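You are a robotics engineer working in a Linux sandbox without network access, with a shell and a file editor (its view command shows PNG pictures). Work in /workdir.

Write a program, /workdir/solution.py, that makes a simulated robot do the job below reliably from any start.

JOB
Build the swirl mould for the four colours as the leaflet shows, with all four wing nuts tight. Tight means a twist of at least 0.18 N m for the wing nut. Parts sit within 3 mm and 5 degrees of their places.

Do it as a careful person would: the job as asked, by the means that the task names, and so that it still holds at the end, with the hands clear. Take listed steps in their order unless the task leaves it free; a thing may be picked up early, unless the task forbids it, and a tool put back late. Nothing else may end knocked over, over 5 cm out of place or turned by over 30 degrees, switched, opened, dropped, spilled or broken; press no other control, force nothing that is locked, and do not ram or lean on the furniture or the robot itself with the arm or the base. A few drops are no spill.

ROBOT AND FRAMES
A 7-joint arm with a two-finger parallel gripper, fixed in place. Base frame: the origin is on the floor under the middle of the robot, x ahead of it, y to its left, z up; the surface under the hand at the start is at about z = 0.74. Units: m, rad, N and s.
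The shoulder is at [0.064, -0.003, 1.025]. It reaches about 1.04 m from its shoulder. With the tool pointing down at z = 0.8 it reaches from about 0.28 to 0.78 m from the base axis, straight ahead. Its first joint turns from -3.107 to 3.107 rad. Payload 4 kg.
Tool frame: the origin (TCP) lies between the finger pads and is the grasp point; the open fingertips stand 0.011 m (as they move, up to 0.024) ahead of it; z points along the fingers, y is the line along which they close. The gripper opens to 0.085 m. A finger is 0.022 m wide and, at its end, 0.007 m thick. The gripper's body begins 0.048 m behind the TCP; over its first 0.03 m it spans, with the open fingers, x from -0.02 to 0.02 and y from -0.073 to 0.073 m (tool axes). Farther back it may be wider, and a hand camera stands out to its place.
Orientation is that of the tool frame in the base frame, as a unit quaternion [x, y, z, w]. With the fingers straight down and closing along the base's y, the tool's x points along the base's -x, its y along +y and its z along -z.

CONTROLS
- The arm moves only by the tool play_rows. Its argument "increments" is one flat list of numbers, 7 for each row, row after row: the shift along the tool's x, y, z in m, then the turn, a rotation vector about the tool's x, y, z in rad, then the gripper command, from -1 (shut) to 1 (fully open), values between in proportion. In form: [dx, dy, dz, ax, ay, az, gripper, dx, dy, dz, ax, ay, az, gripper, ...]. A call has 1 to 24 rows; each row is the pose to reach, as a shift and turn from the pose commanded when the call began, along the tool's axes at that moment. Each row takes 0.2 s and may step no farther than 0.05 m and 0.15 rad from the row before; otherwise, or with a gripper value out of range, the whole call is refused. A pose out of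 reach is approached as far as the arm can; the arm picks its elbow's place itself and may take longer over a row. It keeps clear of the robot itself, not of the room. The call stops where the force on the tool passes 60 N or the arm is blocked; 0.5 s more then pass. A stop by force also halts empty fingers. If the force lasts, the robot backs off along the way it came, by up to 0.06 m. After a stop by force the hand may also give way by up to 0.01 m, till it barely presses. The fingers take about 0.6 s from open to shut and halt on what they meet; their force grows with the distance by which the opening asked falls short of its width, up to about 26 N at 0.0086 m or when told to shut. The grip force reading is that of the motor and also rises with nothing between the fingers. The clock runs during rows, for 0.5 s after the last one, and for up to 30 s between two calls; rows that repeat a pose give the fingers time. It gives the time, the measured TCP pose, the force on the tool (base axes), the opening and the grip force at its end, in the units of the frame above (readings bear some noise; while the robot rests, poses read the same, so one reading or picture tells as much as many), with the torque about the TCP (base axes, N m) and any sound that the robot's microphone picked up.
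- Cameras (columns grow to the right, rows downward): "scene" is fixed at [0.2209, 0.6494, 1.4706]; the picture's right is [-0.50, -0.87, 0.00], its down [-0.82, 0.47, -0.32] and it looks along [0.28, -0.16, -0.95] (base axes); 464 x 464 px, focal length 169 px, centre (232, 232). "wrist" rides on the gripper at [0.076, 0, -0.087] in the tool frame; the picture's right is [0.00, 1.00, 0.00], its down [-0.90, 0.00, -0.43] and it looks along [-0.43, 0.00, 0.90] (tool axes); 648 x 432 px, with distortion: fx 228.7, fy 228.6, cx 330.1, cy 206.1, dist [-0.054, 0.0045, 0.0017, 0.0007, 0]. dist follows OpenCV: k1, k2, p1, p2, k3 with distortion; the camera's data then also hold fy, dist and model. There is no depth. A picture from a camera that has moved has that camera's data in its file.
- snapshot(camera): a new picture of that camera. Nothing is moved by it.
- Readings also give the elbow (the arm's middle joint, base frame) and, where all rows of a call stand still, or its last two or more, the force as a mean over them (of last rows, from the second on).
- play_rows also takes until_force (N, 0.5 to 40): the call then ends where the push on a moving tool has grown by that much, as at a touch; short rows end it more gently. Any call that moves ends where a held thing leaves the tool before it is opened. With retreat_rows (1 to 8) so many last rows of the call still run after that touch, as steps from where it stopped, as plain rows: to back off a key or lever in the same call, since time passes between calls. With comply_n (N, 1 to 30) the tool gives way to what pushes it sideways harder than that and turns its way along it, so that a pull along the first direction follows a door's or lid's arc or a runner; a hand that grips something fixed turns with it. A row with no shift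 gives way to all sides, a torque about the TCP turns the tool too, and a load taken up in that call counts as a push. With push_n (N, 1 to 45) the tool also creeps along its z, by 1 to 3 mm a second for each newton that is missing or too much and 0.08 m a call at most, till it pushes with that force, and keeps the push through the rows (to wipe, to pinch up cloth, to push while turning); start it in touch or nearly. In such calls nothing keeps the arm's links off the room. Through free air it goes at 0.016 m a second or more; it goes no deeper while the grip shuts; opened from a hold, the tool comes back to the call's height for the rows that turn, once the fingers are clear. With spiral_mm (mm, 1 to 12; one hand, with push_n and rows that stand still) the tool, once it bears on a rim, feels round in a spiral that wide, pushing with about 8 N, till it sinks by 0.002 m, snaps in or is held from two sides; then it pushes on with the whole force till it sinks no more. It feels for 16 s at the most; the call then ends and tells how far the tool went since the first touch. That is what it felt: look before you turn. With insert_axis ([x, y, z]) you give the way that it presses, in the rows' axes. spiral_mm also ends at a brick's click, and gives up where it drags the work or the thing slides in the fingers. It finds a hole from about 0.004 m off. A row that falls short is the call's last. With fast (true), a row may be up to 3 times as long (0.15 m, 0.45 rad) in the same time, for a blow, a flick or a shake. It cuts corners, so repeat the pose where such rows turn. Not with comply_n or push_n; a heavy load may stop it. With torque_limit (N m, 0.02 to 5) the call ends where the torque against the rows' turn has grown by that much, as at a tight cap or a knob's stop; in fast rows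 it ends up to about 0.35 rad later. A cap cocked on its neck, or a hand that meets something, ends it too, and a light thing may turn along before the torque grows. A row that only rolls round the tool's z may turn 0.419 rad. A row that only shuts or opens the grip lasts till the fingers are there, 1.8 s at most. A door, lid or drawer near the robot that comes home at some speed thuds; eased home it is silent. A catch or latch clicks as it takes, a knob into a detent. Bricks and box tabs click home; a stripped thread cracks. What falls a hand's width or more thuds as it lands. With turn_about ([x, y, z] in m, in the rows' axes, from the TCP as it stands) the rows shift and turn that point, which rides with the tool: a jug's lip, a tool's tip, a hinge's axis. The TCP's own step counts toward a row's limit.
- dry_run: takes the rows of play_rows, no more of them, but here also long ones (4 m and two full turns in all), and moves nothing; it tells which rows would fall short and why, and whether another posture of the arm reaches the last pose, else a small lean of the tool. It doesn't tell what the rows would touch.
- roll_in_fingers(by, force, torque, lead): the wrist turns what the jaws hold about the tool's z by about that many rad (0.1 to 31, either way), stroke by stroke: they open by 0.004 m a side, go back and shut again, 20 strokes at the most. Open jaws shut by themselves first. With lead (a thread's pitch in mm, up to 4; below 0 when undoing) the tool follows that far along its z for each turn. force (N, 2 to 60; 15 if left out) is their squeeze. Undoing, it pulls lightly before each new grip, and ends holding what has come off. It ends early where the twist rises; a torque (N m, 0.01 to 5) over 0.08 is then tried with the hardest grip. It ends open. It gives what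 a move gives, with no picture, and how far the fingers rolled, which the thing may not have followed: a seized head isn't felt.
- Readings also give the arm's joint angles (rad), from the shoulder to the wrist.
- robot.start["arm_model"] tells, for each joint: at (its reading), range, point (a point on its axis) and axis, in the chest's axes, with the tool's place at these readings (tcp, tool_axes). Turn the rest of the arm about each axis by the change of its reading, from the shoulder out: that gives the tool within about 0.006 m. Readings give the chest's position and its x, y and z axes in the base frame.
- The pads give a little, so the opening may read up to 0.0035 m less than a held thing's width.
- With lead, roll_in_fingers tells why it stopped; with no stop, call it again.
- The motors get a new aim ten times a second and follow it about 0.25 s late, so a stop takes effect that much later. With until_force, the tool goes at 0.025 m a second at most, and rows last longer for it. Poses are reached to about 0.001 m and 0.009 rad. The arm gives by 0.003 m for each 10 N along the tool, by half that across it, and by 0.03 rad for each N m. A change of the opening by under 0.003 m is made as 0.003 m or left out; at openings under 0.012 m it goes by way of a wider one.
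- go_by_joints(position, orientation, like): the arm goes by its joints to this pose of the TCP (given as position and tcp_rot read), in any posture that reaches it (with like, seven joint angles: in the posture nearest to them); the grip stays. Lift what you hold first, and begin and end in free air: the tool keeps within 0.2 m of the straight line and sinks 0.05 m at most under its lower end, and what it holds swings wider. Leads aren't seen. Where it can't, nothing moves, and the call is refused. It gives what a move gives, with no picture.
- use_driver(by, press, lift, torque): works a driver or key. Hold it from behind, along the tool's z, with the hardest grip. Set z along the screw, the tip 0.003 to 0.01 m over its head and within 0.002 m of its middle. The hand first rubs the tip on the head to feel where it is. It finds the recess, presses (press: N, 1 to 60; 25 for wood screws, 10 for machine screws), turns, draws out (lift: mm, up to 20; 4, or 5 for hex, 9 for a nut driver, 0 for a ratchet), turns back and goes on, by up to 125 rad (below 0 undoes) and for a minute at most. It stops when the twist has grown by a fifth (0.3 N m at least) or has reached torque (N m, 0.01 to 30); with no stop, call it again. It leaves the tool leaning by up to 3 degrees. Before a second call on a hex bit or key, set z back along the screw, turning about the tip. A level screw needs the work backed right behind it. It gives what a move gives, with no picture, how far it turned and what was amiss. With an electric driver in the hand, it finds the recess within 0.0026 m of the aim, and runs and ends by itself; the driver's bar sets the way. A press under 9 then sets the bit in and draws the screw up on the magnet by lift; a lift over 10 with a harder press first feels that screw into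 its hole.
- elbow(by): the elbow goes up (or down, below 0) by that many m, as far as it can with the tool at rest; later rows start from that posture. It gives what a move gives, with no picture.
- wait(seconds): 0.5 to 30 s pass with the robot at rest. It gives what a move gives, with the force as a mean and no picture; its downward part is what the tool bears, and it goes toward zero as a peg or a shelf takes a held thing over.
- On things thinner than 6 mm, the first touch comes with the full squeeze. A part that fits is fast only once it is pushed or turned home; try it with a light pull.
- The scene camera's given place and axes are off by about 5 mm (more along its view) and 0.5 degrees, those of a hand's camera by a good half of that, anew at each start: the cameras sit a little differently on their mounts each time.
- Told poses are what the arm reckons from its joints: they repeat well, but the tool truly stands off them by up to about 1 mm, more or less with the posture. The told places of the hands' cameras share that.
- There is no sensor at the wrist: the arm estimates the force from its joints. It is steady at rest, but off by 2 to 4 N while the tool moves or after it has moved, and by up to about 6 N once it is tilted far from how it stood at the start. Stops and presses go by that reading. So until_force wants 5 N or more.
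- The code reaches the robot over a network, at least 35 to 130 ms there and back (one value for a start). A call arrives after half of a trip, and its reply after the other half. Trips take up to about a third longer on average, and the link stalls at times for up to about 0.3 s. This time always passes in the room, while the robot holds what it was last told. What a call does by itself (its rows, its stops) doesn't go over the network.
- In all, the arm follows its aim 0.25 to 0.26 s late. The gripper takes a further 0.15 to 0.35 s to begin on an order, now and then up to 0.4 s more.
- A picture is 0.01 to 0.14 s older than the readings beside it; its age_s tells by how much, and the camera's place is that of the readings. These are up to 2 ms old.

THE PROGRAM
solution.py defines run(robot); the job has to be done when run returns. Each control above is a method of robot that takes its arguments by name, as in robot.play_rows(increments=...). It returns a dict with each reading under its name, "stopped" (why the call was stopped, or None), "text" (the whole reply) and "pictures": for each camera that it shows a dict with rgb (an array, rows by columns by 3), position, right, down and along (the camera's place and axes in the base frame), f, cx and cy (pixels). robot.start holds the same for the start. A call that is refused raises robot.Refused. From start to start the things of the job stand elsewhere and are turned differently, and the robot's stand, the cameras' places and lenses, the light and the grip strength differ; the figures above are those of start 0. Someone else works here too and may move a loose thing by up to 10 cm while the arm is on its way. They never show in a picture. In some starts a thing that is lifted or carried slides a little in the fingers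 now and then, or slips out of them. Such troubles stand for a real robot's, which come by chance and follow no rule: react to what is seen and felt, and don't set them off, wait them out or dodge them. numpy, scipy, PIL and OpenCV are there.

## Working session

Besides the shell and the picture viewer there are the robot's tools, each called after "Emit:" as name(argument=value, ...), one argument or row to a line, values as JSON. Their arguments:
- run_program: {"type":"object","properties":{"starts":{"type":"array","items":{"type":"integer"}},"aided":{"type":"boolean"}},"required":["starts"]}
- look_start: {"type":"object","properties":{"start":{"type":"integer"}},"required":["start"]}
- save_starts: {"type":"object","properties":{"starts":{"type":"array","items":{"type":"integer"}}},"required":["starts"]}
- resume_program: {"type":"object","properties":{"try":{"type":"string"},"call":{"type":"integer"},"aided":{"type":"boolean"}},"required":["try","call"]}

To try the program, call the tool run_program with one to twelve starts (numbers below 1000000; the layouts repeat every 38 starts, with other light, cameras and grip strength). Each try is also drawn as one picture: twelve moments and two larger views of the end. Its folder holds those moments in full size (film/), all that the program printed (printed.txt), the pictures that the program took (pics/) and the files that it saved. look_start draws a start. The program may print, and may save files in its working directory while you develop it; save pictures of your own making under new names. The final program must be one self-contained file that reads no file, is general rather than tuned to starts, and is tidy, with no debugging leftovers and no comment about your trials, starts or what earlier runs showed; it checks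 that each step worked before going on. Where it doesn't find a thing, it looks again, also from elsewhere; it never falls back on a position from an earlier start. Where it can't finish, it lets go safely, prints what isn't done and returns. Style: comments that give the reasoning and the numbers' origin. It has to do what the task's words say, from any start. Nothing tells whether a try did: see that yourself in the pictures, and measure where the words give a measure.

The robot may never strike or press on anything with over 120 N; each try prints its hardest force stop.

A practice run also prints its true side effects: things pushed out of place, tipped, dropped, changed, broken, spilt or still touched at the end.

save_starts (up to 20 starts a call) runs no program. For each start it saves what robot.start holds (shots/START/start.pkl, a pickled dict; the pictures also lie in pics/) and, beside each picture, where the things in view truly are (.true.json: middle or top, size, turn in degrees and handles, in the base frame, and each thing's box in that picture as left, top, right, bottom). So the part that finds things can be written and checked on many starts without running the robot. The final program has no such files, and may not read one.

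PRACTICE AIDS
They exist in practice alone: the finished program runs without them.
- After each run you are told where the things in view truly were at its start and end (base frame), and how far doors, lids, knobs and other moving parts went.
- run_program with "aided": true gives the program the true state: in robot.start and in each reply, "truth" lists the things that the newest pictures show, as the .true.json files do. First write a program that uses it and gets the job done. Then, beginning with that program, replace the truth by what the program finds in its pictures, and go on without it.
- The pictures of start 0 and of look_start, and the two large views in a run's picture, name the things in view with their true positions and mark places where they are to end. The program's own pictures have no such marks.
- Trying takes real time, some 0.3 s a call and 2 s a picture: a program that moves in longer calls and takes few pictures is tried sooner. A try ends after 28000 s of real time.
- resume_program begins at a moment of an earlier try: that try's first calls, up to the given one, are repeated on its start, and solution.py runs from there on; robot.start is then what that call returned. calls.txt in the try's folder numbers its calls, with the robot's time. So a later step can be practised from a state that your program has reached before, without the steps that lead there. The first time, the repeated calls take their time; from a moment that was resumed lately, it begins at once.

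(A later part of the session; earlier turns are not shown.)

View /workdir/v/a.png

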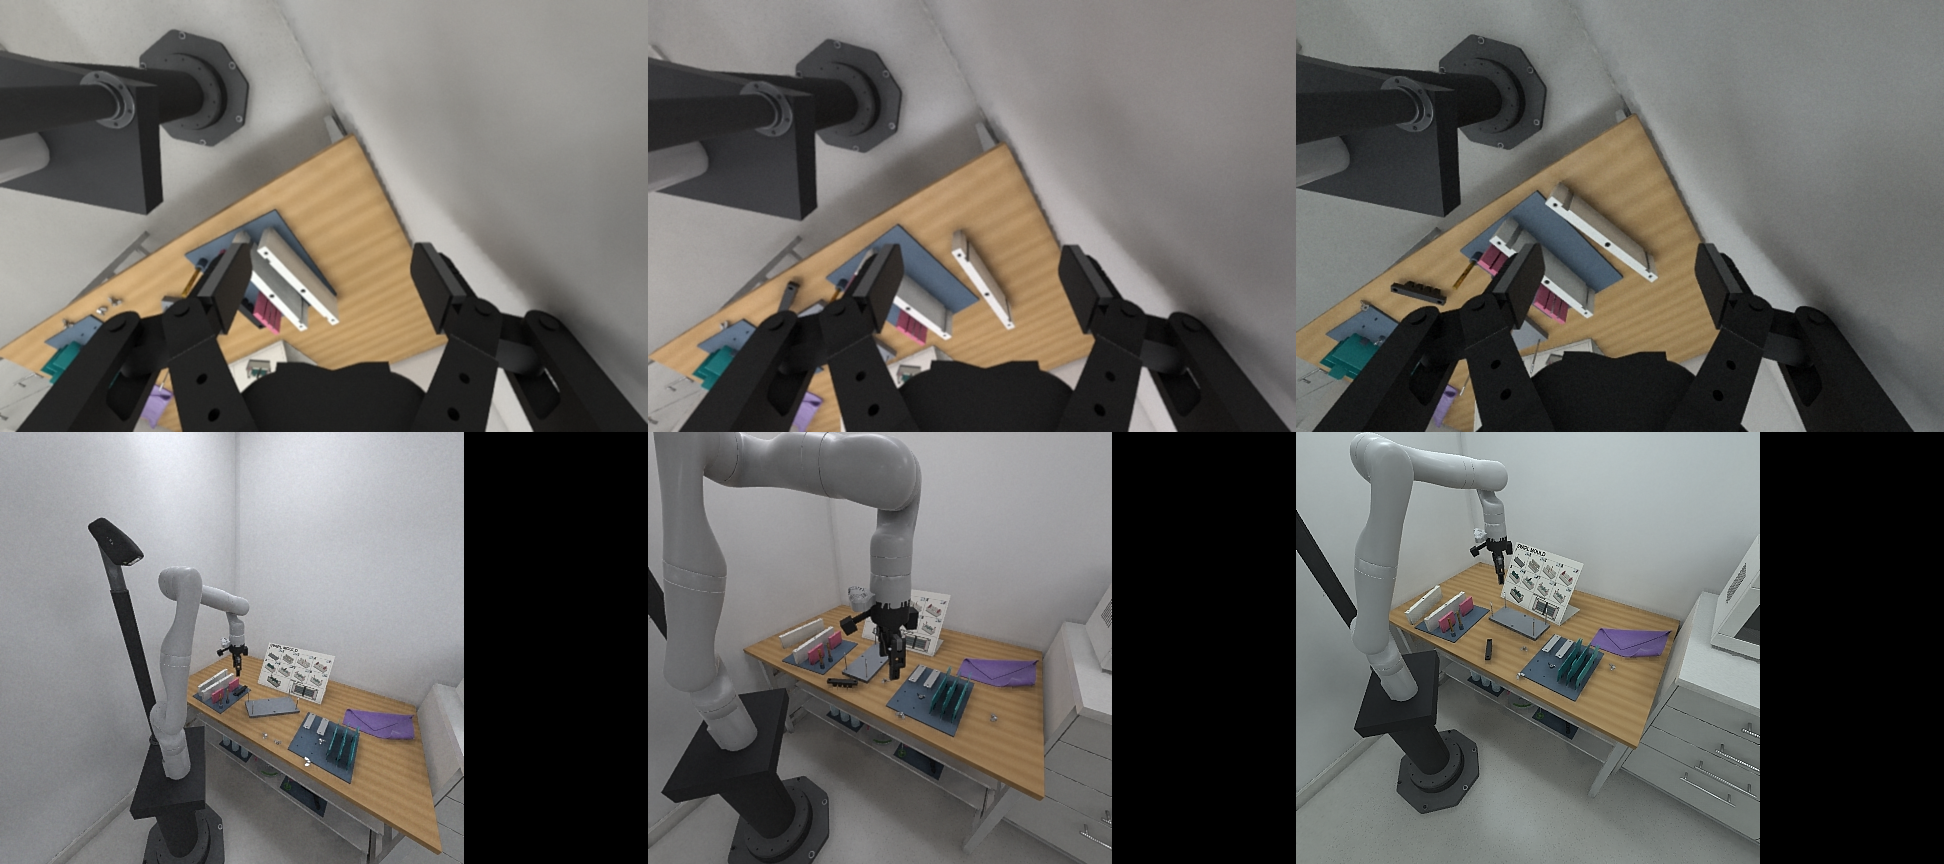

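```bash
cd /workdir && cat build.sh && cat src/00_head.py src/10_geometry.py src/20_arm.py
```

```text
#!/bin/bash
# build.sh            -> the final program
# build.sh dev/x.py   -> library + a development main
cd /workdir
if [ -z "$1" ]; then cat src/*.py > solution.py; else cat $(ls src/*.py | grep -v 90_) "$1" > solution.py; fi
cat src/*.py > lib.py
python -c "import ast;ast.parse(open('solution.py').read())" && wc -l solution.py
"""Builds the swirl mould as its leaflet shows."""

import itertools
from collections import namedtuple

import cv2
import numpy as np
from scipy.spatial.transform import Rotation


# ---------------------------------------------------------------------------
# Geometry. A pose is a 4 x 4 matrix; lengths are in m and angles in rad.
# ---------------------------------------------------------------------------

MM = 0.001
DEG = np.pi / 180
UP = np.array([0.0, 0.0, 1.0])


def pose(position=(0, 0, 0), turn=(0, 0, 0)):
    """Pose from a position and a rotation vector."""
    T = np.eye(4)
    T[:3, :3] = cv2.Rodrigues(np.asarray(turn, float))[0]
    T[:3, 3] = position
    return T


def shift(x=0.0, y=0.0, z=0.0):
    return pose((x, y, z))


def turn_x(angle):
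    return pose(turn=(angle, 0, 0))


def turn_y(angle):
    return pose(turn=(0, angle, 0))


def turn_z(angle):
    return pose(turn=(0, 0, angle))


def inv(T):
    out = np.eye(4)
    out[:3, :3] = T[:3, :3].T
    out[:3, 3] = -T[:3, :3].T @ T[:3, 3]
    return out


def carry(T, points):
    """Points taken from the frame T into the frame that T is given in."""
    return np.asarray(points) @ T[:3, :3].T + T[:3, 3]


def rotvec(T):
    return Rotation.from_matrix(T[:3, :3]).as_rotvec()


def moved(T, offset):
    """T shifted by an offset given in the outer frame."""
    return pose(offset) @ T


def at_height(T, z):
    return moved(T, (0, 0, z - T[2, 3]))


def between(A, B, share):
    """Pose that lies this share of the way from A to B."""
    step = inv(A) @ B
    return A @ pose(share * step[:3, 3], share * rotvec(step))


def gap(A, B):
    """Distance and angle between two poses."""
    step = inv(A) @ B
    return np.linalg.norm(step[:3, 3]), np.linalg.norm(rotvec(step))


def heading(vector):
    return np.arctan2(vector[1], vector[0])


def wrap(angle):
    return (angle + np.pi) % (2 * np.pi) - np.pi


def unit(vectors):
    return vectors / np.maximum(np.linalg.norm(vectors, axis=-1, keepdims=True), 1e-12)


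def spaced(low, high, step):
    """Evenly spaced values from low to high, no farther apart than step."""
    return np.linspace(low, high, max(2, int(np.ceil((high - low) / step)) + 1))


def hand_pose(position, yaw, lean=0.0):
    """Tool pointing down, the camera looking towards yaw; lean tips the fingers that way too."""
    return pose(position, (0, 0, yaw)) @ turn_y(np.pi - lean)


# ---------------------------------------------------------------------------
# The arm: what it can reach, and the calls that move it.
# ---------------------------------------------------------------------------

# From the arm model: where the first two axes cross, then the lengths up to the TCP.
SHOULDER = np.array([0.06, 0.0, 1.025])
UPPER_ARM, FOREARM, HAND = 0.4208, 0.3143, 0.3095
# The joints' ranges, drawn in so that plans keep off the stops and off a straight elbow or wrist.
JOINT_LOW = np.array([-2.9, -1.0, -2.9, 0.38, -2.6, 0.2, -2.95])
JOINT_HIGH = np.array([2.9, 2.1, 2.9, 2.45, 2.6, 1.98, 2.95])
WIDEST = 0.085
MOST_ROWS = 24
ROW_SHIFT, ROW_TURN = 0.045, 0.14  # a little under what one row may step
AIM_SHIFT, AIM_TURN = 0.6 * MM, 0.35 * DEG  # the arm rounds its aim by up to this much


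def joints(T):
    """Joint angles that reach the tool pose with the elbow straight up, or None."""
    wrist = T[:3, 3] - HAND * T[:3, 2] - SHOULDER
    bend = (wrist @ wrist - UPPER_ARM**2 - FOREARM**2) / (2 * UPPER_ARM * FOREARM)
    if abs(bend) > 1:
        return None
    elbow = np.arccos(bend)
    swing = heading(wrist)
    pitch = np.arctan2(np.hypot(*wrist[:2]), wrist[2]) - np.arctan2(FOREARM * np.sin(elbow), UPPER_ARM + FOREARM * bend)
    rest = inv(turn_z(swing) @ turn_y(pitch + elbow)) @ T
    angles = np.array([swing, pitch, 0.0, elbow, np.arctan2(-rest[1, 2], rest[0, 2]),
                       np.arccos(np.clip(rest[2, 2], -1, 1)), np.arctan2(rest[2, 1], rest[2, 0])])
    return angles if np.all((JOINT_LOW < angles) & (angles < JOINT_HIGH)) else None


def to_polar(T):
    """A tool pose as azimuth, radius, height, roll and two tilts, all about the first joint's axis.

    The roll is close to the last joint's angle: 0 with the camera on the far side. So a straight
    line in these numbers neither crosses that joint's stop nor cuts in towards the robot.
    """
    out = T[:3, 3] - SHOULDER
    local = turn_z(-heading(out)) @ T
    tilt = unit(np.cross(-UP, local[:3, 2])) * np.arccos(np.clip(-local[2, 2], -1, 1))
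    roll = heading((pose(turn=-tilt) @ local)[:3, 0])
    return np.array([heading(out), np.hypot(*out[:2]), T[2, 3], roll, *tilt[:2]])


def from_polar(azimuth, radius, height, roll, tilt_x=0.0, tilt_y=0.0):
    return (shift(*SHOULDER[:2]) @ turn_z(azimuth) @ pose((radius, 0, height), (tilt_x, tilt_y, 0))
            @ turn_z(roll) @ turn_x(np.pi))


def eased(count):
    """Shares of a move for its rows: it starts and ends gently, and peaks at 1.3 times the mean speed."""
    even = np.arange(1, count + 1) / count
    return even - 0.3 * np.sin(2 * np.pi * even) / (2 * np.pi)


def straight(A, B, step=ROW_SHIFT):
    """Rows along the straight line from A to B."""
    far, angle = gap(A, B)
    return [between(A, B, share) for share in eased(int(1.3 * max(far / step, angle / ROW_TURN)) + 1)]


def swept(A, B):
    """Rows from A to B along an arc about the robot."""
    a, b = to_polar(A), to_polar(B)
    span = np.abs(b - a)
    far = np.linalg.norm([span[0] * max(a[1], b[1]), span[1], span[2]])
    tilt = np.linalg.norm(span[4:]) + span[0] * max(np.linalg.norm(a[4:]), np.linalg.norm(b[4:]))
    angle = abs(b[0] + b[3] - a[0] - a[3]) + tilt
    return [from_polar(*(a + share * (b - a))) for share in eased(int(1.3 * max(far / ROW_SHIFT, angle / ROW_TURN)) + 1)]


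def nearest_on(path, T):
    """The pose on a path that lies nearest to T. After a stop, the command stands there."""
    poses = [between(A, B, share) for A, B in zip(path, path[1:])
             for share in spaced(0, 1, 0.25 * MM / max(gap(A, B)[0], 0.05 * gap(A, B)[1], MM))]
    return min(poses, key=lambda P: np.linalg.norm(P[:3, 3] - T[:3, 3]) + 0.05 * np.abs(P - T)[:3, :3].max())


class Arm:
    """Keeps track of the measured pose and of the commanded one, from which all rows count."""

    def __init__(self, robot):
        self.robot = robot
        self.jaws = WIDEST
        self.read(robot.start)
        self.aim = self.tcp

    def read(self, reply):
        self.reply = reply
        self.tcp = pose(reply["position"], Rotation.from_quat(reply["tcp_rot"]).as_rotvec())
        self.opening = reply["opening"]
        self.force = np.array(reply["force"])

    def call(self, control, **arguments):
        """Runs a control that leaves the arm at a pose of its own choosing."""
        self.read(control(**arguments))
        self.aim = self.tcp
        return self.reply["stopped"]

    def play(self, poses, jaws=None, **options):
        """Goes through the poses. Returns why the arm stopped early, or None."""
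        if jaws is not None:
            self.jaws = float(np.clip(jaws, 0, WIDEST))
        for first in range(0, len(poses), MOST_ROWS):
            batch = poses[first:first + MOST_ROWS]
            steps = [inv(self.aim) @ T for T in batch]
            rows = [[*step[:3, 3], *rotvec(step), 2 * self.jaws / WIDEST - 1] for step in steps]
            start = self.aim
            stopped = self.call(self.robot.play_rows, increments=np.ravel(rows).tolist(), **options)
            if stopped:
                self.aim = nearest_on([start, *batch], self.tcp)
                return stopped
            self.aim = batch[-1]
        return None

    def sync(self):
        """In free air the command lies within the rounding of the measured pose; this draws the record to it."""
        offset = np.clip(self.aim[:3, 3] - self.tcp[:3, 3], -AIM_SHIFT, AIM_SHIFT)
        turn = np.clip(rotvec(inv(self.tcp) @ self.aim), -AIM_TURN, AIM_TURN)
        self.aim = moved(self.tcp @ pose(turn=turn), offset)

    def go(self, target, jaws=None, step=ROW_SHIFT, **options):
        return self.play(straight(self.aim, target, step), jaws, **options)

    def set_jaws(self, jaws):
        """The fingers start up to 0.75 s late and take 0.6 s, hence the repeated rows."""
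        return self.play([self.aim] * 5, jaws)
```

```bash
cd /workdir && cat src/30_shapes.py src/40_vision.py
```

```text
# ---------------------------------------------------------------------------
# Shapes. Sizes are written in mm, as measured on the parts in close pictures.
# A set of boxes is an array k x 5 x 3: three axes, the centre and the half sizes.
# ---------------------------------------------------------------------------

TABLE = 0.74
NO_BOXES = np.zeros((0, 5, 3))


def box(x, y, z):
    """One box from its spans along the three axes, in mm."""
    low, high = np.sort([x, y, z]).T * MM
    return np.vstack([np.eye(3), (low + high) / 2, (high - low) / 2])[None]


def placed(boxes, T):
    out = boxes.copy()
    out[:, :4] = boxes[:, :4] @ T[:3, :3].T
    out[:, 3] += T[:3, 3]
    return out


def corners(boxes):
    signs = np.array(list(itertools.product((-1, 1), repeat=3)))
    return (boxes[:, None, 3] + (signs * boxes[:, None, 4]) @ boxes[:, :3]).reshape(-1, 3)


def clearance(A, B, most=0.03):
    """Least gap between two sets of boxes by separating axes, counted up to most. Below 0 they overlap."""
    offset = B[None, :, 3] - A[:, None, 3]
    radii = np.linalg.norm(A[:, 4], axis=1)
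    outside = np.abs(np.einsum("abk,bik->abi", offset, B[:, :3])) - B[None, :, 4]
    i, j = np.nonzero(outside.max(2) - radii[:, None] < most)
    if not len(i):
        return most
    a, b = A[i], B[j]
    across = np.cross(a[:, :3, None], b[:, None, :3]).reshape(-1, 9, 3)
    across = np.where(np.linalg.norm(across, axis=2, keepdims=True) > 1e-3, unit(across), a[:, :1])
    axes = np.concatenate([a[:, :3], b[:, :3], across], axis=1)
    spans = sum((np.abs(axes @ c[:, :3].transpose(0, 2, 1)) * c[:, None, 4]).sum(2) for c in (a, b))
    return min(most, (np.abs((axes * offset[i, j, None]).sum(2)) - spans).max(1).min())


def hidden(points, eye, boxes):
    """Which points have a box between them and the eye."""
    if not len(points) or not len(boxes):
        return np.zeros(len(points), bool)
    start = np.einsum("kij,kj->ki", boxes[:, :3], eye - boxes[:, 3])[..., None].astype(np.float32)
    way = (boxes[:, :3] @ (points - eye).T).astype(np.float32) + 1e-9
    half = (boxes[:, 4, :, None] - 0.2 * MM).astype(np.float32)
    one, other = (-half - start) / way, (half - start) / way
    enter, leave = np.minimum(one, other).max(1), np.maximum(one, other).min(1)
    return ((enter < leave) & (enter < 1) & (leave > 0)).any(0)


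class Shape:
    """A rigid thing: boxes that enclose it, and samples of its edges and faces to find it by.

    Its origin lies under its middle as it stands in the mould, with x along its length.
    """

    def __init__(self, name, tint, step):
        self.name, self.tint, self.step = name, tint, step
        self.boxes = NO_BOXES
        self.edges = np.zeros((0, 4, 3))  # point, tangent, and the normals of the two faces that meet there
        self.radii = np.zeros(0)  # not 0 for a rod's outline, which lies that far to the side of the point
        self.faces = np.zeros((0, 2, 3))  # point and normal

    def add_edges(self, points, tangent, one, other, radius=0.0):
        rows = np.stack(np.broadcast_arrays(np.asarray(points) * MM, tangent, one, other), axis=1)
        self.edges = np.vstack([self.edges, rows])
        self.radii = np.append(self.radii, np.full(len(rows), radius * MM))

    def add_line(self, start, end, one, other, radius=0.0):
        count = max(1, round(np.linalg.norm(end - start) / self.step))
        self.add_edges(start + np.outer((np.arange(count) + 0.5) / count, end - start), unit(end - start),
                       one, other, radius)

    def block(self, x, y, z, seen=True):
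        """A box. Where it is to be seen, its faces are sampled for their colour."""
        new = box(x, y, z)
        self.boxes = np.vstack([self.boxes, new])
        if seen:
            centre, half = new[0, 3:]
            counts = np.ceil(half / MM / self.step).astype(int)
            ticks = [h * ((2 * np.arange(n) + 1) / n - 1) for h, n in zip(half, counts)]
            for axis, side in itertools.product(range(3), (-1, 1)):
                grid = itertools.product(*ticks[:axis], [side * half[axis]], *ticks[axis + 1:])
                self.faces = np.vstack([self.faces, [(centre + p, side * np.eye(3)[axis]) for p in grid]])
        return self

    def prism(self, outline, span, on_edge=False):
        """Edges of an outline, given anticlockwise in (x, y) and drawn along z; on_edge: in (x, z), along y."""
        frame = np.array([[1, 0, 0], [0, 0, 1], [0, -1, 0]]) if on_edge else np.eye(3)
        flat = np.array(outline, float) @ frame[:2]
        sides = unit(np.roll(flat, -1, 0) - flat)
        normals = np.cross(sides, frame[2])
        low, high = np.outer(span, frame[2])
        for i, (start, end) in enumerate(zip(flat, np.roll(flat, -1, 0))):
            self.add_line(start + low, end + low, normals[i], -frame[2])
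            self.add_line(start + high, end + high, normals[i], frame[2])
            if sides[i - 1] @ normals[i] > 0.8:  # a sharp outer corner
                self.add_line(start + low, start + high, normals[i - 1], normals[i])
        return self

    def ring(self, x, y, z, diameter, facing, hole=True):
        """The rim of a hole or of a rod's end, in a face that looks up (1) or down (-1)."""
        angles = np.linspace(0, 2 * np.pi, 10, endpoint=False)
        out = np.c_[np.cos(angles), np.sin(angles), 0 * angles]
        self.add_edges((x, y, z) + out * diameter / 2, np.cross(UP, out), facing * UP, facing * UP if hole else out)
        return self

    def bore(self, x, y, z, diameter):
        return self.ring(x, y, z[0], diameter, -1).ring(x, y, z[1], diameter, 1)

    def rod(self, x, y, z, diameter, seen=True):
        radius = diameter / 2
        for side in (-1, 1):
            self.add_line(np.array([x, y, z[0]], float), np.array([x, y, z[1]], float), UP, UP, side * radius)
        if seen:
            self.faces = np.vstack([self.faces, [(np.array([x, y, h]) * MM, 0 * UP) for h in spaced(*z, self.step)]])
        return self.block((x - radius, x + radius), (y - radius, y + radius), z, seen=False)

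    def slab(self, length, width, z, notches=()):
        """A centred block with notches (middle, width, depth) in its +y side."""
        x, y = length / 2, width / 2
        outline = [(-x, -y), (x, -y), (x, y)]
        for middle, wide, deep in sorted(notches, reverse=True):
            outline += [(middle + wide / 2, y), (middle + wide / 2, y - deep),
                        (middle - wide / 2, y - deep), (middle - wide / 2, y)]
        return self.block((-x, x), (-y, y), z).prism(outline + [(-x, y)], z)


def mirrored(outline):
    return [(-x, z) for x, z in reversed(outline)]


PLATE, WALL_HEIGHT, STUD_TOP = 18, 70, 112
STUD_X, ROW_Y, END_X, PITCH = 126, 52, 110, 21
STUDS = list(itertools.product((-STUD_X, STUD_X), (-ROW_Y, ROW_Y)))

BASE = Shape("base", "grey", 8).slab(290, 132, (0, PLATE)).ring(0, ROW_Y, PLATE, 11, 1).ring(0, -ROW_Y, PLATE, 11, 1)
for stud in STUDS:
    BASE.rod(*stud, (PLATE, 87), 5, seen=False).rod(*stud, (87, STUD_TOP), 6, seen=False)
    BASE.ring(*stud, STUD_TOP, 4.5, 1, hole=False)

WALL = Shape("wall", "white", 6).slab(282, 20, (0, WALL_HEIGHT), [(-END_X, 14.6, 5), (END_X, 14.6, 5)])
WALL.bore(-STUD_X, 0, (0, WALL_HEIGHT), 8).bore(STUD_X, 0, (0, WALL_HEIGHT), 8).bore(0, 0, (0, WALL_HEIGHT), 12)

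PIN = Shape("pin", "brass", 4).rod(0, 0, (0, 100), 10).ring(0, 0, 100, 10, 1, hole=False).ring(0, 0, 0, 10, -1, hole=False)

END = Shape("end", "pink", 4).slab(92, 12, (0, WALL_HEIGHT), [(x, 5.5, 5) for x in (-PITCH, 0, PITCH)])

TAB_X = 58
DIVIDER = Shape("divider", "teal", 5).block((-108, 108), (-1.5, 1.5), (0, 70)).block((39, 77), (-1.5, 1.5), (70, 96))
DIVIDER.prism([(-108, 0), (108, 0), (108, 70), (77, 70), (77, 92), (73, 96), (43, 96), (39, 92), (39, 70), (-108, 70)],
              (-1.5, 1.5), on_edge=True)

COMB = Shape("comb", "black", 4).slab(126, 22, (17, 28)).bore(-ROW_Y, 0, (17, 28), 11.6).bore(ROW_Y, 0, (17, 28), 11.6)
for tooth in np.array([-1.5, -0.5, 0.5, 1.5]) * PITCH:
    COMB.block((tooth - 8.25, tooth + 8.25), (-11, 11), (0, 17))
    COMB.prism([(tooth + x, z) for x, z in [(-8.25, 17), (-8.25, 4), (-5, 0), (5, 0), (8.25, 4), (8.25, 17)]],
               (-11, 11), on_edge=True)

BAR = Shape("bar", "steel", 4).slab(126, 30, (0, 8)).bore(-ROW_Y, 0, (0, 8), 8).bore(ROW_Y, 0, (0, 8), 8)

WING = [(7, 3.5), (11, 5), (17.3, 13), (17.3, 17.5), (14.5, 20.8), (9.5, 19), (6.3, 11)]
NUT = Shape("nut", "steel", 2).rod(0, 0, (0, 10.3), 14.6).bore(0, 0, (0, 10.3), 6)
NUT.ring(0, 0, 0, 14.6, -1, hole=False).ring(0, 0, 10.3, 14.6, 1, hole=False)
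for side, wing in ((1, WING), (-1, mirrored(WING))):
    NUT.block((8 * side, 17.3 * side), (-1.5, 1.5), (10, 20)).prism(wing, (-1.5, 1.5), on_edge=True)

# The parts come on two boards, whose holders stand in the fingers' way.
BOARD_TOP = 8
BOARD = Shape("board", "slate", 10).slab(250, 300, (0, BOARD_TOP))
WALL_BOARD = Shape("wall board", "slate", 10).slab(250, 300, (0, BOARD_TOP))
for y in (-115, -55):
    WALL_BOARD.block((86, 104), (y - 9, y + 9), (8, 33), seen=False)
for y in (-75, 75):
    WALL_BOARD.block((23, 47), (y - 30, y + 30), (8, 18), seen=False)
DIVIDER_BOARD = Shape("divider board", "slate", 10).slab(250, 300, (0, BOARD_TOP))
for x, y in itertools.product((27, 65, 103), (-72, 72)):
    DIVIDER_BOARD.block((x - 9, x + 9), (y - 10, y + 10), (8, 26), seen=False)
for x in (-95, -30):
    DIVIDER_BOARD.block((x - 10, x + 10), (30, 110), (8, 16), seen=False)
    for y in (-110, -50):
        DIVIDER_BOARD.block((x - 2, x + 2), (y - 2, y + 2), (8, 18), seen=False)

# The leaflet's sheet, drawn flat with its lower edge on the x axis.
LEAFLET = Shape("leaflet", "paper", 15).block((-210, 210), (0, 320), (-4, 0))
LEAFLET.prism([(-210, 0), (210, 0), (210, 320), (-210, 320)], (-0.1, 0))


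def fingertip(opening):
    """How far the tips stand ahead of the TCP: 11 mm when open, then more as the 57.5 mm links swing in."""
    return 0.011 + np.sqrt(0.0575**2 - (opening / 2 - 0.0057) ** 2) - 0.0441


def fingers(opening):
    """Boxes of both fingers in the tool frame: pad's end, pad's back, knuckle and links."""
    inner, tip = opening / 2 / MM, fingertip(opening) / MM
    return np.vstack([box((-half, half), (side * near, side * far), span) for side in (-1, 1)
                      for half, near, far, span in [(11, inner, inner + 7.5, (tip - 10, tip)),
                                                    (11, inner, inner + 14, (tip - 37, tip - 10)),
                                                    (20, inner, inner + 32, (tip - 57, tip - 37)),
                                                    (20, 5, max(inner + 32, 68), (-95, tip - 57))]])


def pads(opening):
    """The two pads as the hand camera sees them: 22 x 37.5 x 6.5, with rounded corners at the tip."""
    inner, tip = opening / 2 / MM, fingertip(opening) / MM
    shape = Shape("pads", "black", 2)
    for span in ((inner, inner + 6.5), (-inner - 6.5, -inner)):
        shape.prism([(-11, tip - 37.5), (11, tip - 37.5), (11, tip - 2), (9, tip), (-9, tip), (-11, tip - 2)], span, True)
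        shape.block((-10, 10), span, (tip - 37.5, tip - 1), seen=False)
    return shape


# Behind the fingers: the gripper's body with its plug, the wrist with its own camera housing, the hand camera.
BODY = np.vstack([box((-38, 38), (-43, 43), (-150, -68)), box((-56, -28), (-30, 30), (-125, -80)),
                  box((-46, 46), (-46, 46), (-360, -150)), box((38, 85), (-65, 65), (-185, -140))])
CAMERA = box((30, 105), (-35, 35), (-122, -78))


def hand(opening):
    return np.vstack([fingers(opening), BODY, CAMERA])


# ---------------------------------------------------------------------------
# Seeing: pictures from the hand camera, and the fit of a shape's edges to them.
# ---------------------------------------------------------------------------


def sample(image, pixels, how=cv2.INTER_LINEAR):
    """Values of an image at a two-dimensional array of (column, row) pairs."""
    return cv2.remap(image, pixels.astype(np.float32), None, how, borderMode=cv2.BORDER_REPLICATE)


class Picture:
    def __init__(self, data, tool, opening, mount):
        self.rgb = np.asarray(data["rgb"], np.float32)
        self.focal = np.array([data["f"], data.get("fy", data["f"])])
        self.centre = np.array([data["cx"], data["cy"]]) - 0.5  # told from the first pixel's corner
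        self.distortion = data.get("dist", np.zeros(5))
        self.tool, self.opening = tool, opening
        self.hand = placed(np.vstack([fingers(opening), BODY]), self.tool)
        self.set_mount(mount)

    def set_mount(self, mount):
        self.place = self.tool @ mount
        self.eye = self.place[:3, 3]

    def project(self, points):
        """Pixels of points in the base frame. Points behind or far beside the camera land off the picture."""
        local = (points - self.eye) @ self.place[:3, :3]
        x, y = np.moveaxis(np.clip(local[..., :2] / np.maximum(local[..., 2:], 1e-3), -2.2, 2.2), -1, 0)
        k1, k2, p1, p2 = self.distortion[:4]
        square = x * x + y * y
        radial = 1 + square * (k1 + k2 * square)
        bent = np.stack([x * radial + 2 * p1 * x * y + p2 * (square + 2 * x * x),
                         y * radial + 2 * p2 * x * y + p1 * (square + 2 * y * y)], axis=-1)
        return bent * self.focal + self.centre

    def inside(self, pixels, margin=3):
        rows, columns = self.rgb.shape[:2]
        return np.all((pixels > margin) & (pixels < (columns - 1 - margin, rows - 1 - margin)), axis=-1)


def camera_place(data):
    axes = np.c_[data["right"], data["down"], data["along"]]
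    return pose(data["position"], Rotation.from_matrix(axes).as_rotvec())


def seen_edges(shape, T, picture, others):
    """Points and tangents, in the shape's frame, of the edges that the picture should show."""
    points, tangents, one, other = shape.edges.transpose(1, 0, 2)
    sight = unit(carry(inv(T), picture.eye) - points)
    sideways = np.cross(tangents, sight)
    points = points + shape.radii[:, None] * unit(sideways)
    # A face seen at under 3 degrees, or an edge seen end on, gives no line of its own.
    keep = (np.maximum((one * sight).sum(1), (other * sight).sum(1)) > 0.05) | (shape.radii != 0)
    keep &= (np.linalg.norm(sideways, axis=1) > 0.2) & picture.inside(picture.project(carry(T, points)))
    boxes = np.vstack([placed(shape.boxes, T), others, NO_BOXES if shape.name == "pads" else picture.hand])
    lifted = points + sight * (np.abs(shape.radii) + 1.5 * MM)[:, None]
    keep[keep] = ~hidden(carry(T, lifted[keep]), picture.eye, boxes)
    return points[keep], tangents[keep]


PROFILE_STEP = 0.25  # px


class Trace:
    """One picture's contrast across a shape's edges, and how each edge moves as the shape does."""

    def __init__(self, picture, points, tangents, frame, reach):
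        self.pixels = picture.project(points)
        along = unit(picture.project(points + 0.1 * MM * tangents) - self.pixels)
        self.across = along[:, ::-1] * (1, -1)
        moves = picture.project(points + 0.1 * MM * np.eye(3)[:, None]) - self.pixels
        self.pull = (moves * self.across).sum(2).T / (0.1 * MM)
        self.points = points
        self.rates = self.rates_in(frame)
        self.offsets = np.arange(-reach, reach + 1e-6, PROFILE_STEP)
        taps = np.arange(-reach - 0.5, reach + 0.5 + 1e-6, PROFILE_STEP)
        line = self.pixels[:, None] + taps[:, None] * self.across[:, None]
        profile = sum(sample(picture.rgb, line + k * along[:, None], cv2.INTER_CUBIC) for k in (-1, 0, 1)) / 3
        change = np.linalg.norm(profile[:, 4:] - profile[:, :-4], axis=2)
        # Contrast is taken against the brightness, so that dark parts count too.
        self.contrast = change / (profile[:, 2:-2].mean(2) + 40)
        self.change = change

    def rates_in(self, frame):
        """Pixels that each edge moves for a shift along, or a turn about, the axes of a frame."""
        axes = frame[:3, :3]
        return np.hstack([self.pull @ axes, np.cross(self.points - frame[:3, 3], self.pull) @ axes])

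    def peaks(self):
        """Offset of the edge nearest to each sample, in px, and its contrast."""
        rows = np.arange(len(self.change))
        last = len(self.offsets) - 2
        at = np.argmax(self.change * np.exp(-0.5 * (self.offsets / self.offsets[-1]) ** 2), axis=1).clip(1, last)
        for _ in range(3):
            at = (at + np.argmax(self.change[rows[:, None], at[:, None] + (-1, 0, 1)], axis=1) - 1).clip(1, last)
        before, top, after = self.change[rows[:, None], at[:, None] + (-1, 0, 1)].T
        fine = np.clip(0.5 * (before - after) / np.minimum(before - 2 * top + after, -1e-6), -1, 1)
        return self.offsets[at] + PROFILE_STEP * fine, self.contrast[rows, at] * (top >= np.maximum(before, after))


Fit = namedtuple("Fit", "pose support count")
FAINT = 0.09  # contrast of an edge that is just told from the grain


def settle(lines, change, spread):
    """One step of least squares. Faint edges and those far from the model count little."""
    rates = np.vstack([line.rates for line in lines]) * spread
    offsets, contrast = np.hstack([line.peaks() for line in lines])
    weighted = rates.T * contrast**2 / (contrast**2 + FAINT**2) / (1 + (offsets / (0.3 * lines[0].offsets[-1])) ** 2)
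    return change + spread * np.linalg.solve(weighted @ rates + np.eye(len(spread)), weighted @ offsets - change / spread)


def best_change(lines, spread):
    """The change, within the spread, that brings most contrast under the edges: a narrowing random search."""
    rates = np.vstack([line.rates for line in lines])
    contrast = np.vstack([line.contrast for line in lines])
    some = slice(None, None, len(rates) // 500 + 1)
    rates, merit = rates[some], (contrast / (contrast + 2 * FAINT))[some]
    merit[:, [0, -1]] = 0
    rows, middle = np.arange(len(rates)), merit.shape[1] // 2
    random = np.random.default_rng(0)
    best = np.zeros((1, len(spread)))
    for scale in (1.0, 0.4, 0.15):
        trials = np.vstack([best, random.normal(best[random.integers(len(best), size=1200)], scale)])
        at = np.rint((trials * spread) @ rates.T / PROFILE_STEP + middle).astype(int).clip(0, 2 * middle)
        best = trials[np.argsort(0.002 * (trials**2).sum(1) - merit[rows, at].mean(1))[:12]]
    return best[0] * spread


def fit(shape, T, pictures, others, spread, axes=np.eye(4), search=6):
    """Lays the shape's edges on the pictures, starting from the pose T.

    spread holds how far T may be off: three shifts and three turns about the shape's middle, along
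    the given axes. A search over that range, up to `search` px, picks the right lines; least squares
    then settles on them. support is the share of the expected edges that were found in place.
    """
    spread = np.asarray(spread, float)
    frame = axes.copy()
    frame[:3, 3] = carry(T, corners(shape.boxes).mean(0))
    seen = [(picture, *seen_edges(shape, T, picture, others)) for picture in pictures]
    seen = [entry for entry in seen if len(entry[1]) >= 6]
    if not seen:
        return Fit(T, 0.0, 0)

    def posed(change):
        return frame @ pose(change[:3], change[3:]) @ inv(frame) @ T

    def traces(change, reach):
        now = posed(change)
        return [Trace(picture, carry(now, points), tangents @ now[:3, :3].T, frame, reach)
                for picture, points, tangents in seen]

    change = best_change(traces(np.zeros(6), search), spread) if search else np.zeros(6)
    for reach in (2.5, 1.75, 1.5):
        change = settle(traces(change, reach), change, spread)
    lines = traces(change, 1.5)
    offsets, contrast = np.hstack([line.peaks() for line in lines])
    return Fit(posed(settle(lines, change, spread)), np.mean((np.abs(offsets) < 0.8) & (contrast > FAINT)), len(offsets))


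def calibrate(pictures, mount, base=None, others=NO_BOXES):
    """The camera's true place on the hand, from pictures taken with open jaws.

    The finger pads fix where it sits. The base, which lies flat and stays put from one picture to
    the next, fixes how it is turned. The unknowns are six for the mount and six for the base.
    """
    spread = np.array([4 * MM] * 3 + [0.4 * DEG] * 3 + [5 * MM, 5 * MM, 1 * MM, 0.03 * DEG, 0.03 * DEG, 1 * DEG])
    change = np.zeros(12)
    shape = pads(pictures[0].opening)
    for reach in (12, 2.5, 2.5, 1.75, 1.5, 1.5):
        blocks = []
        for picture in pictures:
            picture.set_mount(mount @ pose(change[:3], change[3:6]))
            targets = [(shape, picture.tool, NO_BOXES, 0)]
            if base is not None:
                targets.append((BASE, base @ pose(change[6:9], change[9:]), others, 1))
            for target, T, boxes, loose in targets:
                points, tangents = seen_edges(target, T, picture, boxes)
                if len(points) > 20:
                    line = Trace(picture, carry(T, points), tangents @ T[:3, :3].T, T, reach)
                    line.rates = np.hstack([-line.rates_in(picture.place), loose * line.rates])
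                    blocks.append(line)
        change = settle(blocks, change, spread) if reach < 3 else best_change(blocks, spread / 2)
    return mount @ pose(change[:3], change[3:6])
```

```bash
cd /workdir && cat dev/data.py dev/show.py dev/collect.py; ls dev v runs shots | head -150
```

```text
import sys,pickle; sys.path.insert(0,'/workdir'); sys.path.insert(0,'/workdir/dev')
from lib import *
import lib
from show import sheet
np.set_printoptions(suppress=True,linewidth=200,precision=3)
KIND={'mould base':BASE,'brass pin':PIN,'long mould wall':WALL,'slotted mould end':END,'divider':DIVIDER,'spacer comb':COMB,'clamp bar':BAR,'wing nut':NUT,'divider board':DIVIDER_BOARD,'mould wall board':WALL_BOARD,'swirl mould leaflet':LEAFLET}
def true_pose(t):
    s=KIND[t['name']]; T=pose(t['centre'],(0,0,t['yaw']*DEG))
    if s is BAR: T=T@turn_z(np.pi/2)
    if s is LEAFLET: return at_height(T,0.74)@shift(0,-0.0965,0.003)@turn_x(55*DEG)
    if t['tilt']>45: T=T@turn_x(np.pi/2)
    return T@shift(z=-t['size'][2]/2)
def tcp_of(r): return pose(r['position'],Rotation.from_quat(r['tcp_rot']).as_rotvec())
def load(i):
    d=pickle.load(open(f'/workdir/data/s{i}.pkl','rb'))
    M=inv(tcp_of(d['start']))@camera_place(d['start']['pictures']['wrist'])
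    pics=[Picture(x['pic'],tcp_of(x['reply']),x['reply']['opening'],M) for x in d['data']]
    th=[(KIND[t['name']],true_pose(t),t) for t in d['truth'] if t['name'] in KIND]
    return pics,th,M,d
def draw(pic,items,others=None,sc=2,col=(255,255,0)):
    im=cv2.resize(pic.rgb,None,fx=sc,fy=sc,interpolation=cv2.INTER_CUBIC).clip(0,255).astype(np.uint8)
    for k,it in enumerate(items):
        s,T=it[:2]
        o=np.vstack([NO_BOXES]+[placed(x[0].boxes,x[1]) for j,x in enumerate(items) if j!=k])
        P,_=seen_edges(s,T,pic,o)
        for u in (pic.project(carry(T,P))+0.5)*sc-0.5: cv2.circle(im,(int(u[0]*16),int(u[1]*16)),12,col,-1,cv2.LINE_AA,4)
    return im
def wire(im,pic,boxes,sc=2,col=(255,0,0)):
    for b in boxes:
        c=corners(b[None])
        for i,j in itertools.combinations(range(8),2):
            if bin(i^j).count('1')==1:
                u=(pic.project(np.linspace(c[i],c[j],6))+0.5)*sc-0.5
                if pic.inside(u/sc,-100).all(): cv2.polylines(im,[(u*16).astype(np.int32)],False,col,1,cv2.LINE_AA,4)
    return im
import cv2,numpy as np,os
def sheet(ims,out,cols,sc=1,labels=None):
    """ims: RGB"""
    if os.path.exists(out): os.remove(out)
    ims=[np.clip(i,0,255).astype(np.uint8) for i in ims]; ims=[np.dstack([i]*3) if i.ndim==2 else i[:,:,::-1] for i in ims]
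    ims=[cv2.resize(i,None,fx=sc,fy=sc,interpolation=cv2.INTER_AREA if sc<1 else cv2.INTER_CUBIC) for i in ims]
    h=max(i.shape[0] for i in ims); w=max(i.shape[1] for i in ims)
    ims=[np.ascontiguousarray(np.pad(i,((0,h-i.shape[0]),(0,w-i.shape[1]),(0,0)))) for i in ims]
    for i,l in zip(ims,labels or []): cv2.putText(i,str(l),(4,h-6),0,0.5,(0,255,255),1)
    while len(ims)%cols: ims.append(ims[0]*0)
    cv2.imwrite(out,np.vstack([np.hstack(ims[i:i+cols]) for i in range(0,len(ims),cols)]))
import pickle
def run(robot):
    arm=Arm(robot); data=[]; truth={}
    def add(o):
        tr=o.get('truth',[])
        if isinstance(tr,dict): tr=tr['things']
        for t in tr: truth[(t['name'],tuple(t['centre']))]=t
    def snap(tag):
        o=robot.snapshot(camera='wrist'); add(o)
        data.append(dict(tag=tag,pic=o['pictures']['wrist'],reply={k:v for k,v in arm.reply.items() if k not in('pictures','truth')}))
    def to(T,jaws=None):
        s=arm.play(swept(arm.aim,T),jaws); e=gap(arm.tcp,T); arm.sync()

    add(robot.start)
    base=[t for t in truth.values() if t['name']=='mould base'][0]['centre']
    az=heading(np.array(base)-SHOULDER)
    for k in range(-4,5):
        if abs(k)==4 and 0: continue
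        to(from_polar(round(az/DEG/45)*45*DEG+k*17*DEG,0.55,1.08,np.pi/2)); snap('survey')
    r=min(0.62,np.hypot(base[0]-0.06,base[1]))
    for roll,j in ((100,0.085),(0,0.05),(-100,0.02)):
        to(from_polar(az,r,0.97,roll*DEG),j); snap('cal')
    pickle.dump(dict(data=data,truth=list(truth.values()),start={k:v for k,v in robot.start.items() if k!='truth'}),open('survey.pkl','wb'))
dev:
B0.npy
M0.npy
col.py
collect.py
data.py
e1.py
m1.py
m2.py
m3.py
m4.py
meas.py
mounts.pkl
show.py
t1.py
t2.py
t3.py
t4.py
x0.pkl

runs:
003_start1
004_start10
005_start0
006_start0
007_start0
008_start1
008_start11
009_start11
010_start0
010_start1
010_start10
010_start11
010_start2
010_start3
010_start4
010_start5
010_start6
010_start7
010_start8
010_start9
011_start11
012_start12
012_start13
012_start14
012_start17
012_start18
012_start19
012_start22
012_start28
012_start31
012_start33
012_start34
012_start35

shots:
0
1
10
11
12
13
14
15
16
17
18
19
2
20
21
22
23
24
25
26
27
28
29
3
30
31
32
33
34
35
36
37
4
5
6
7
8
9

v:
a.png
b.png
c.png
```

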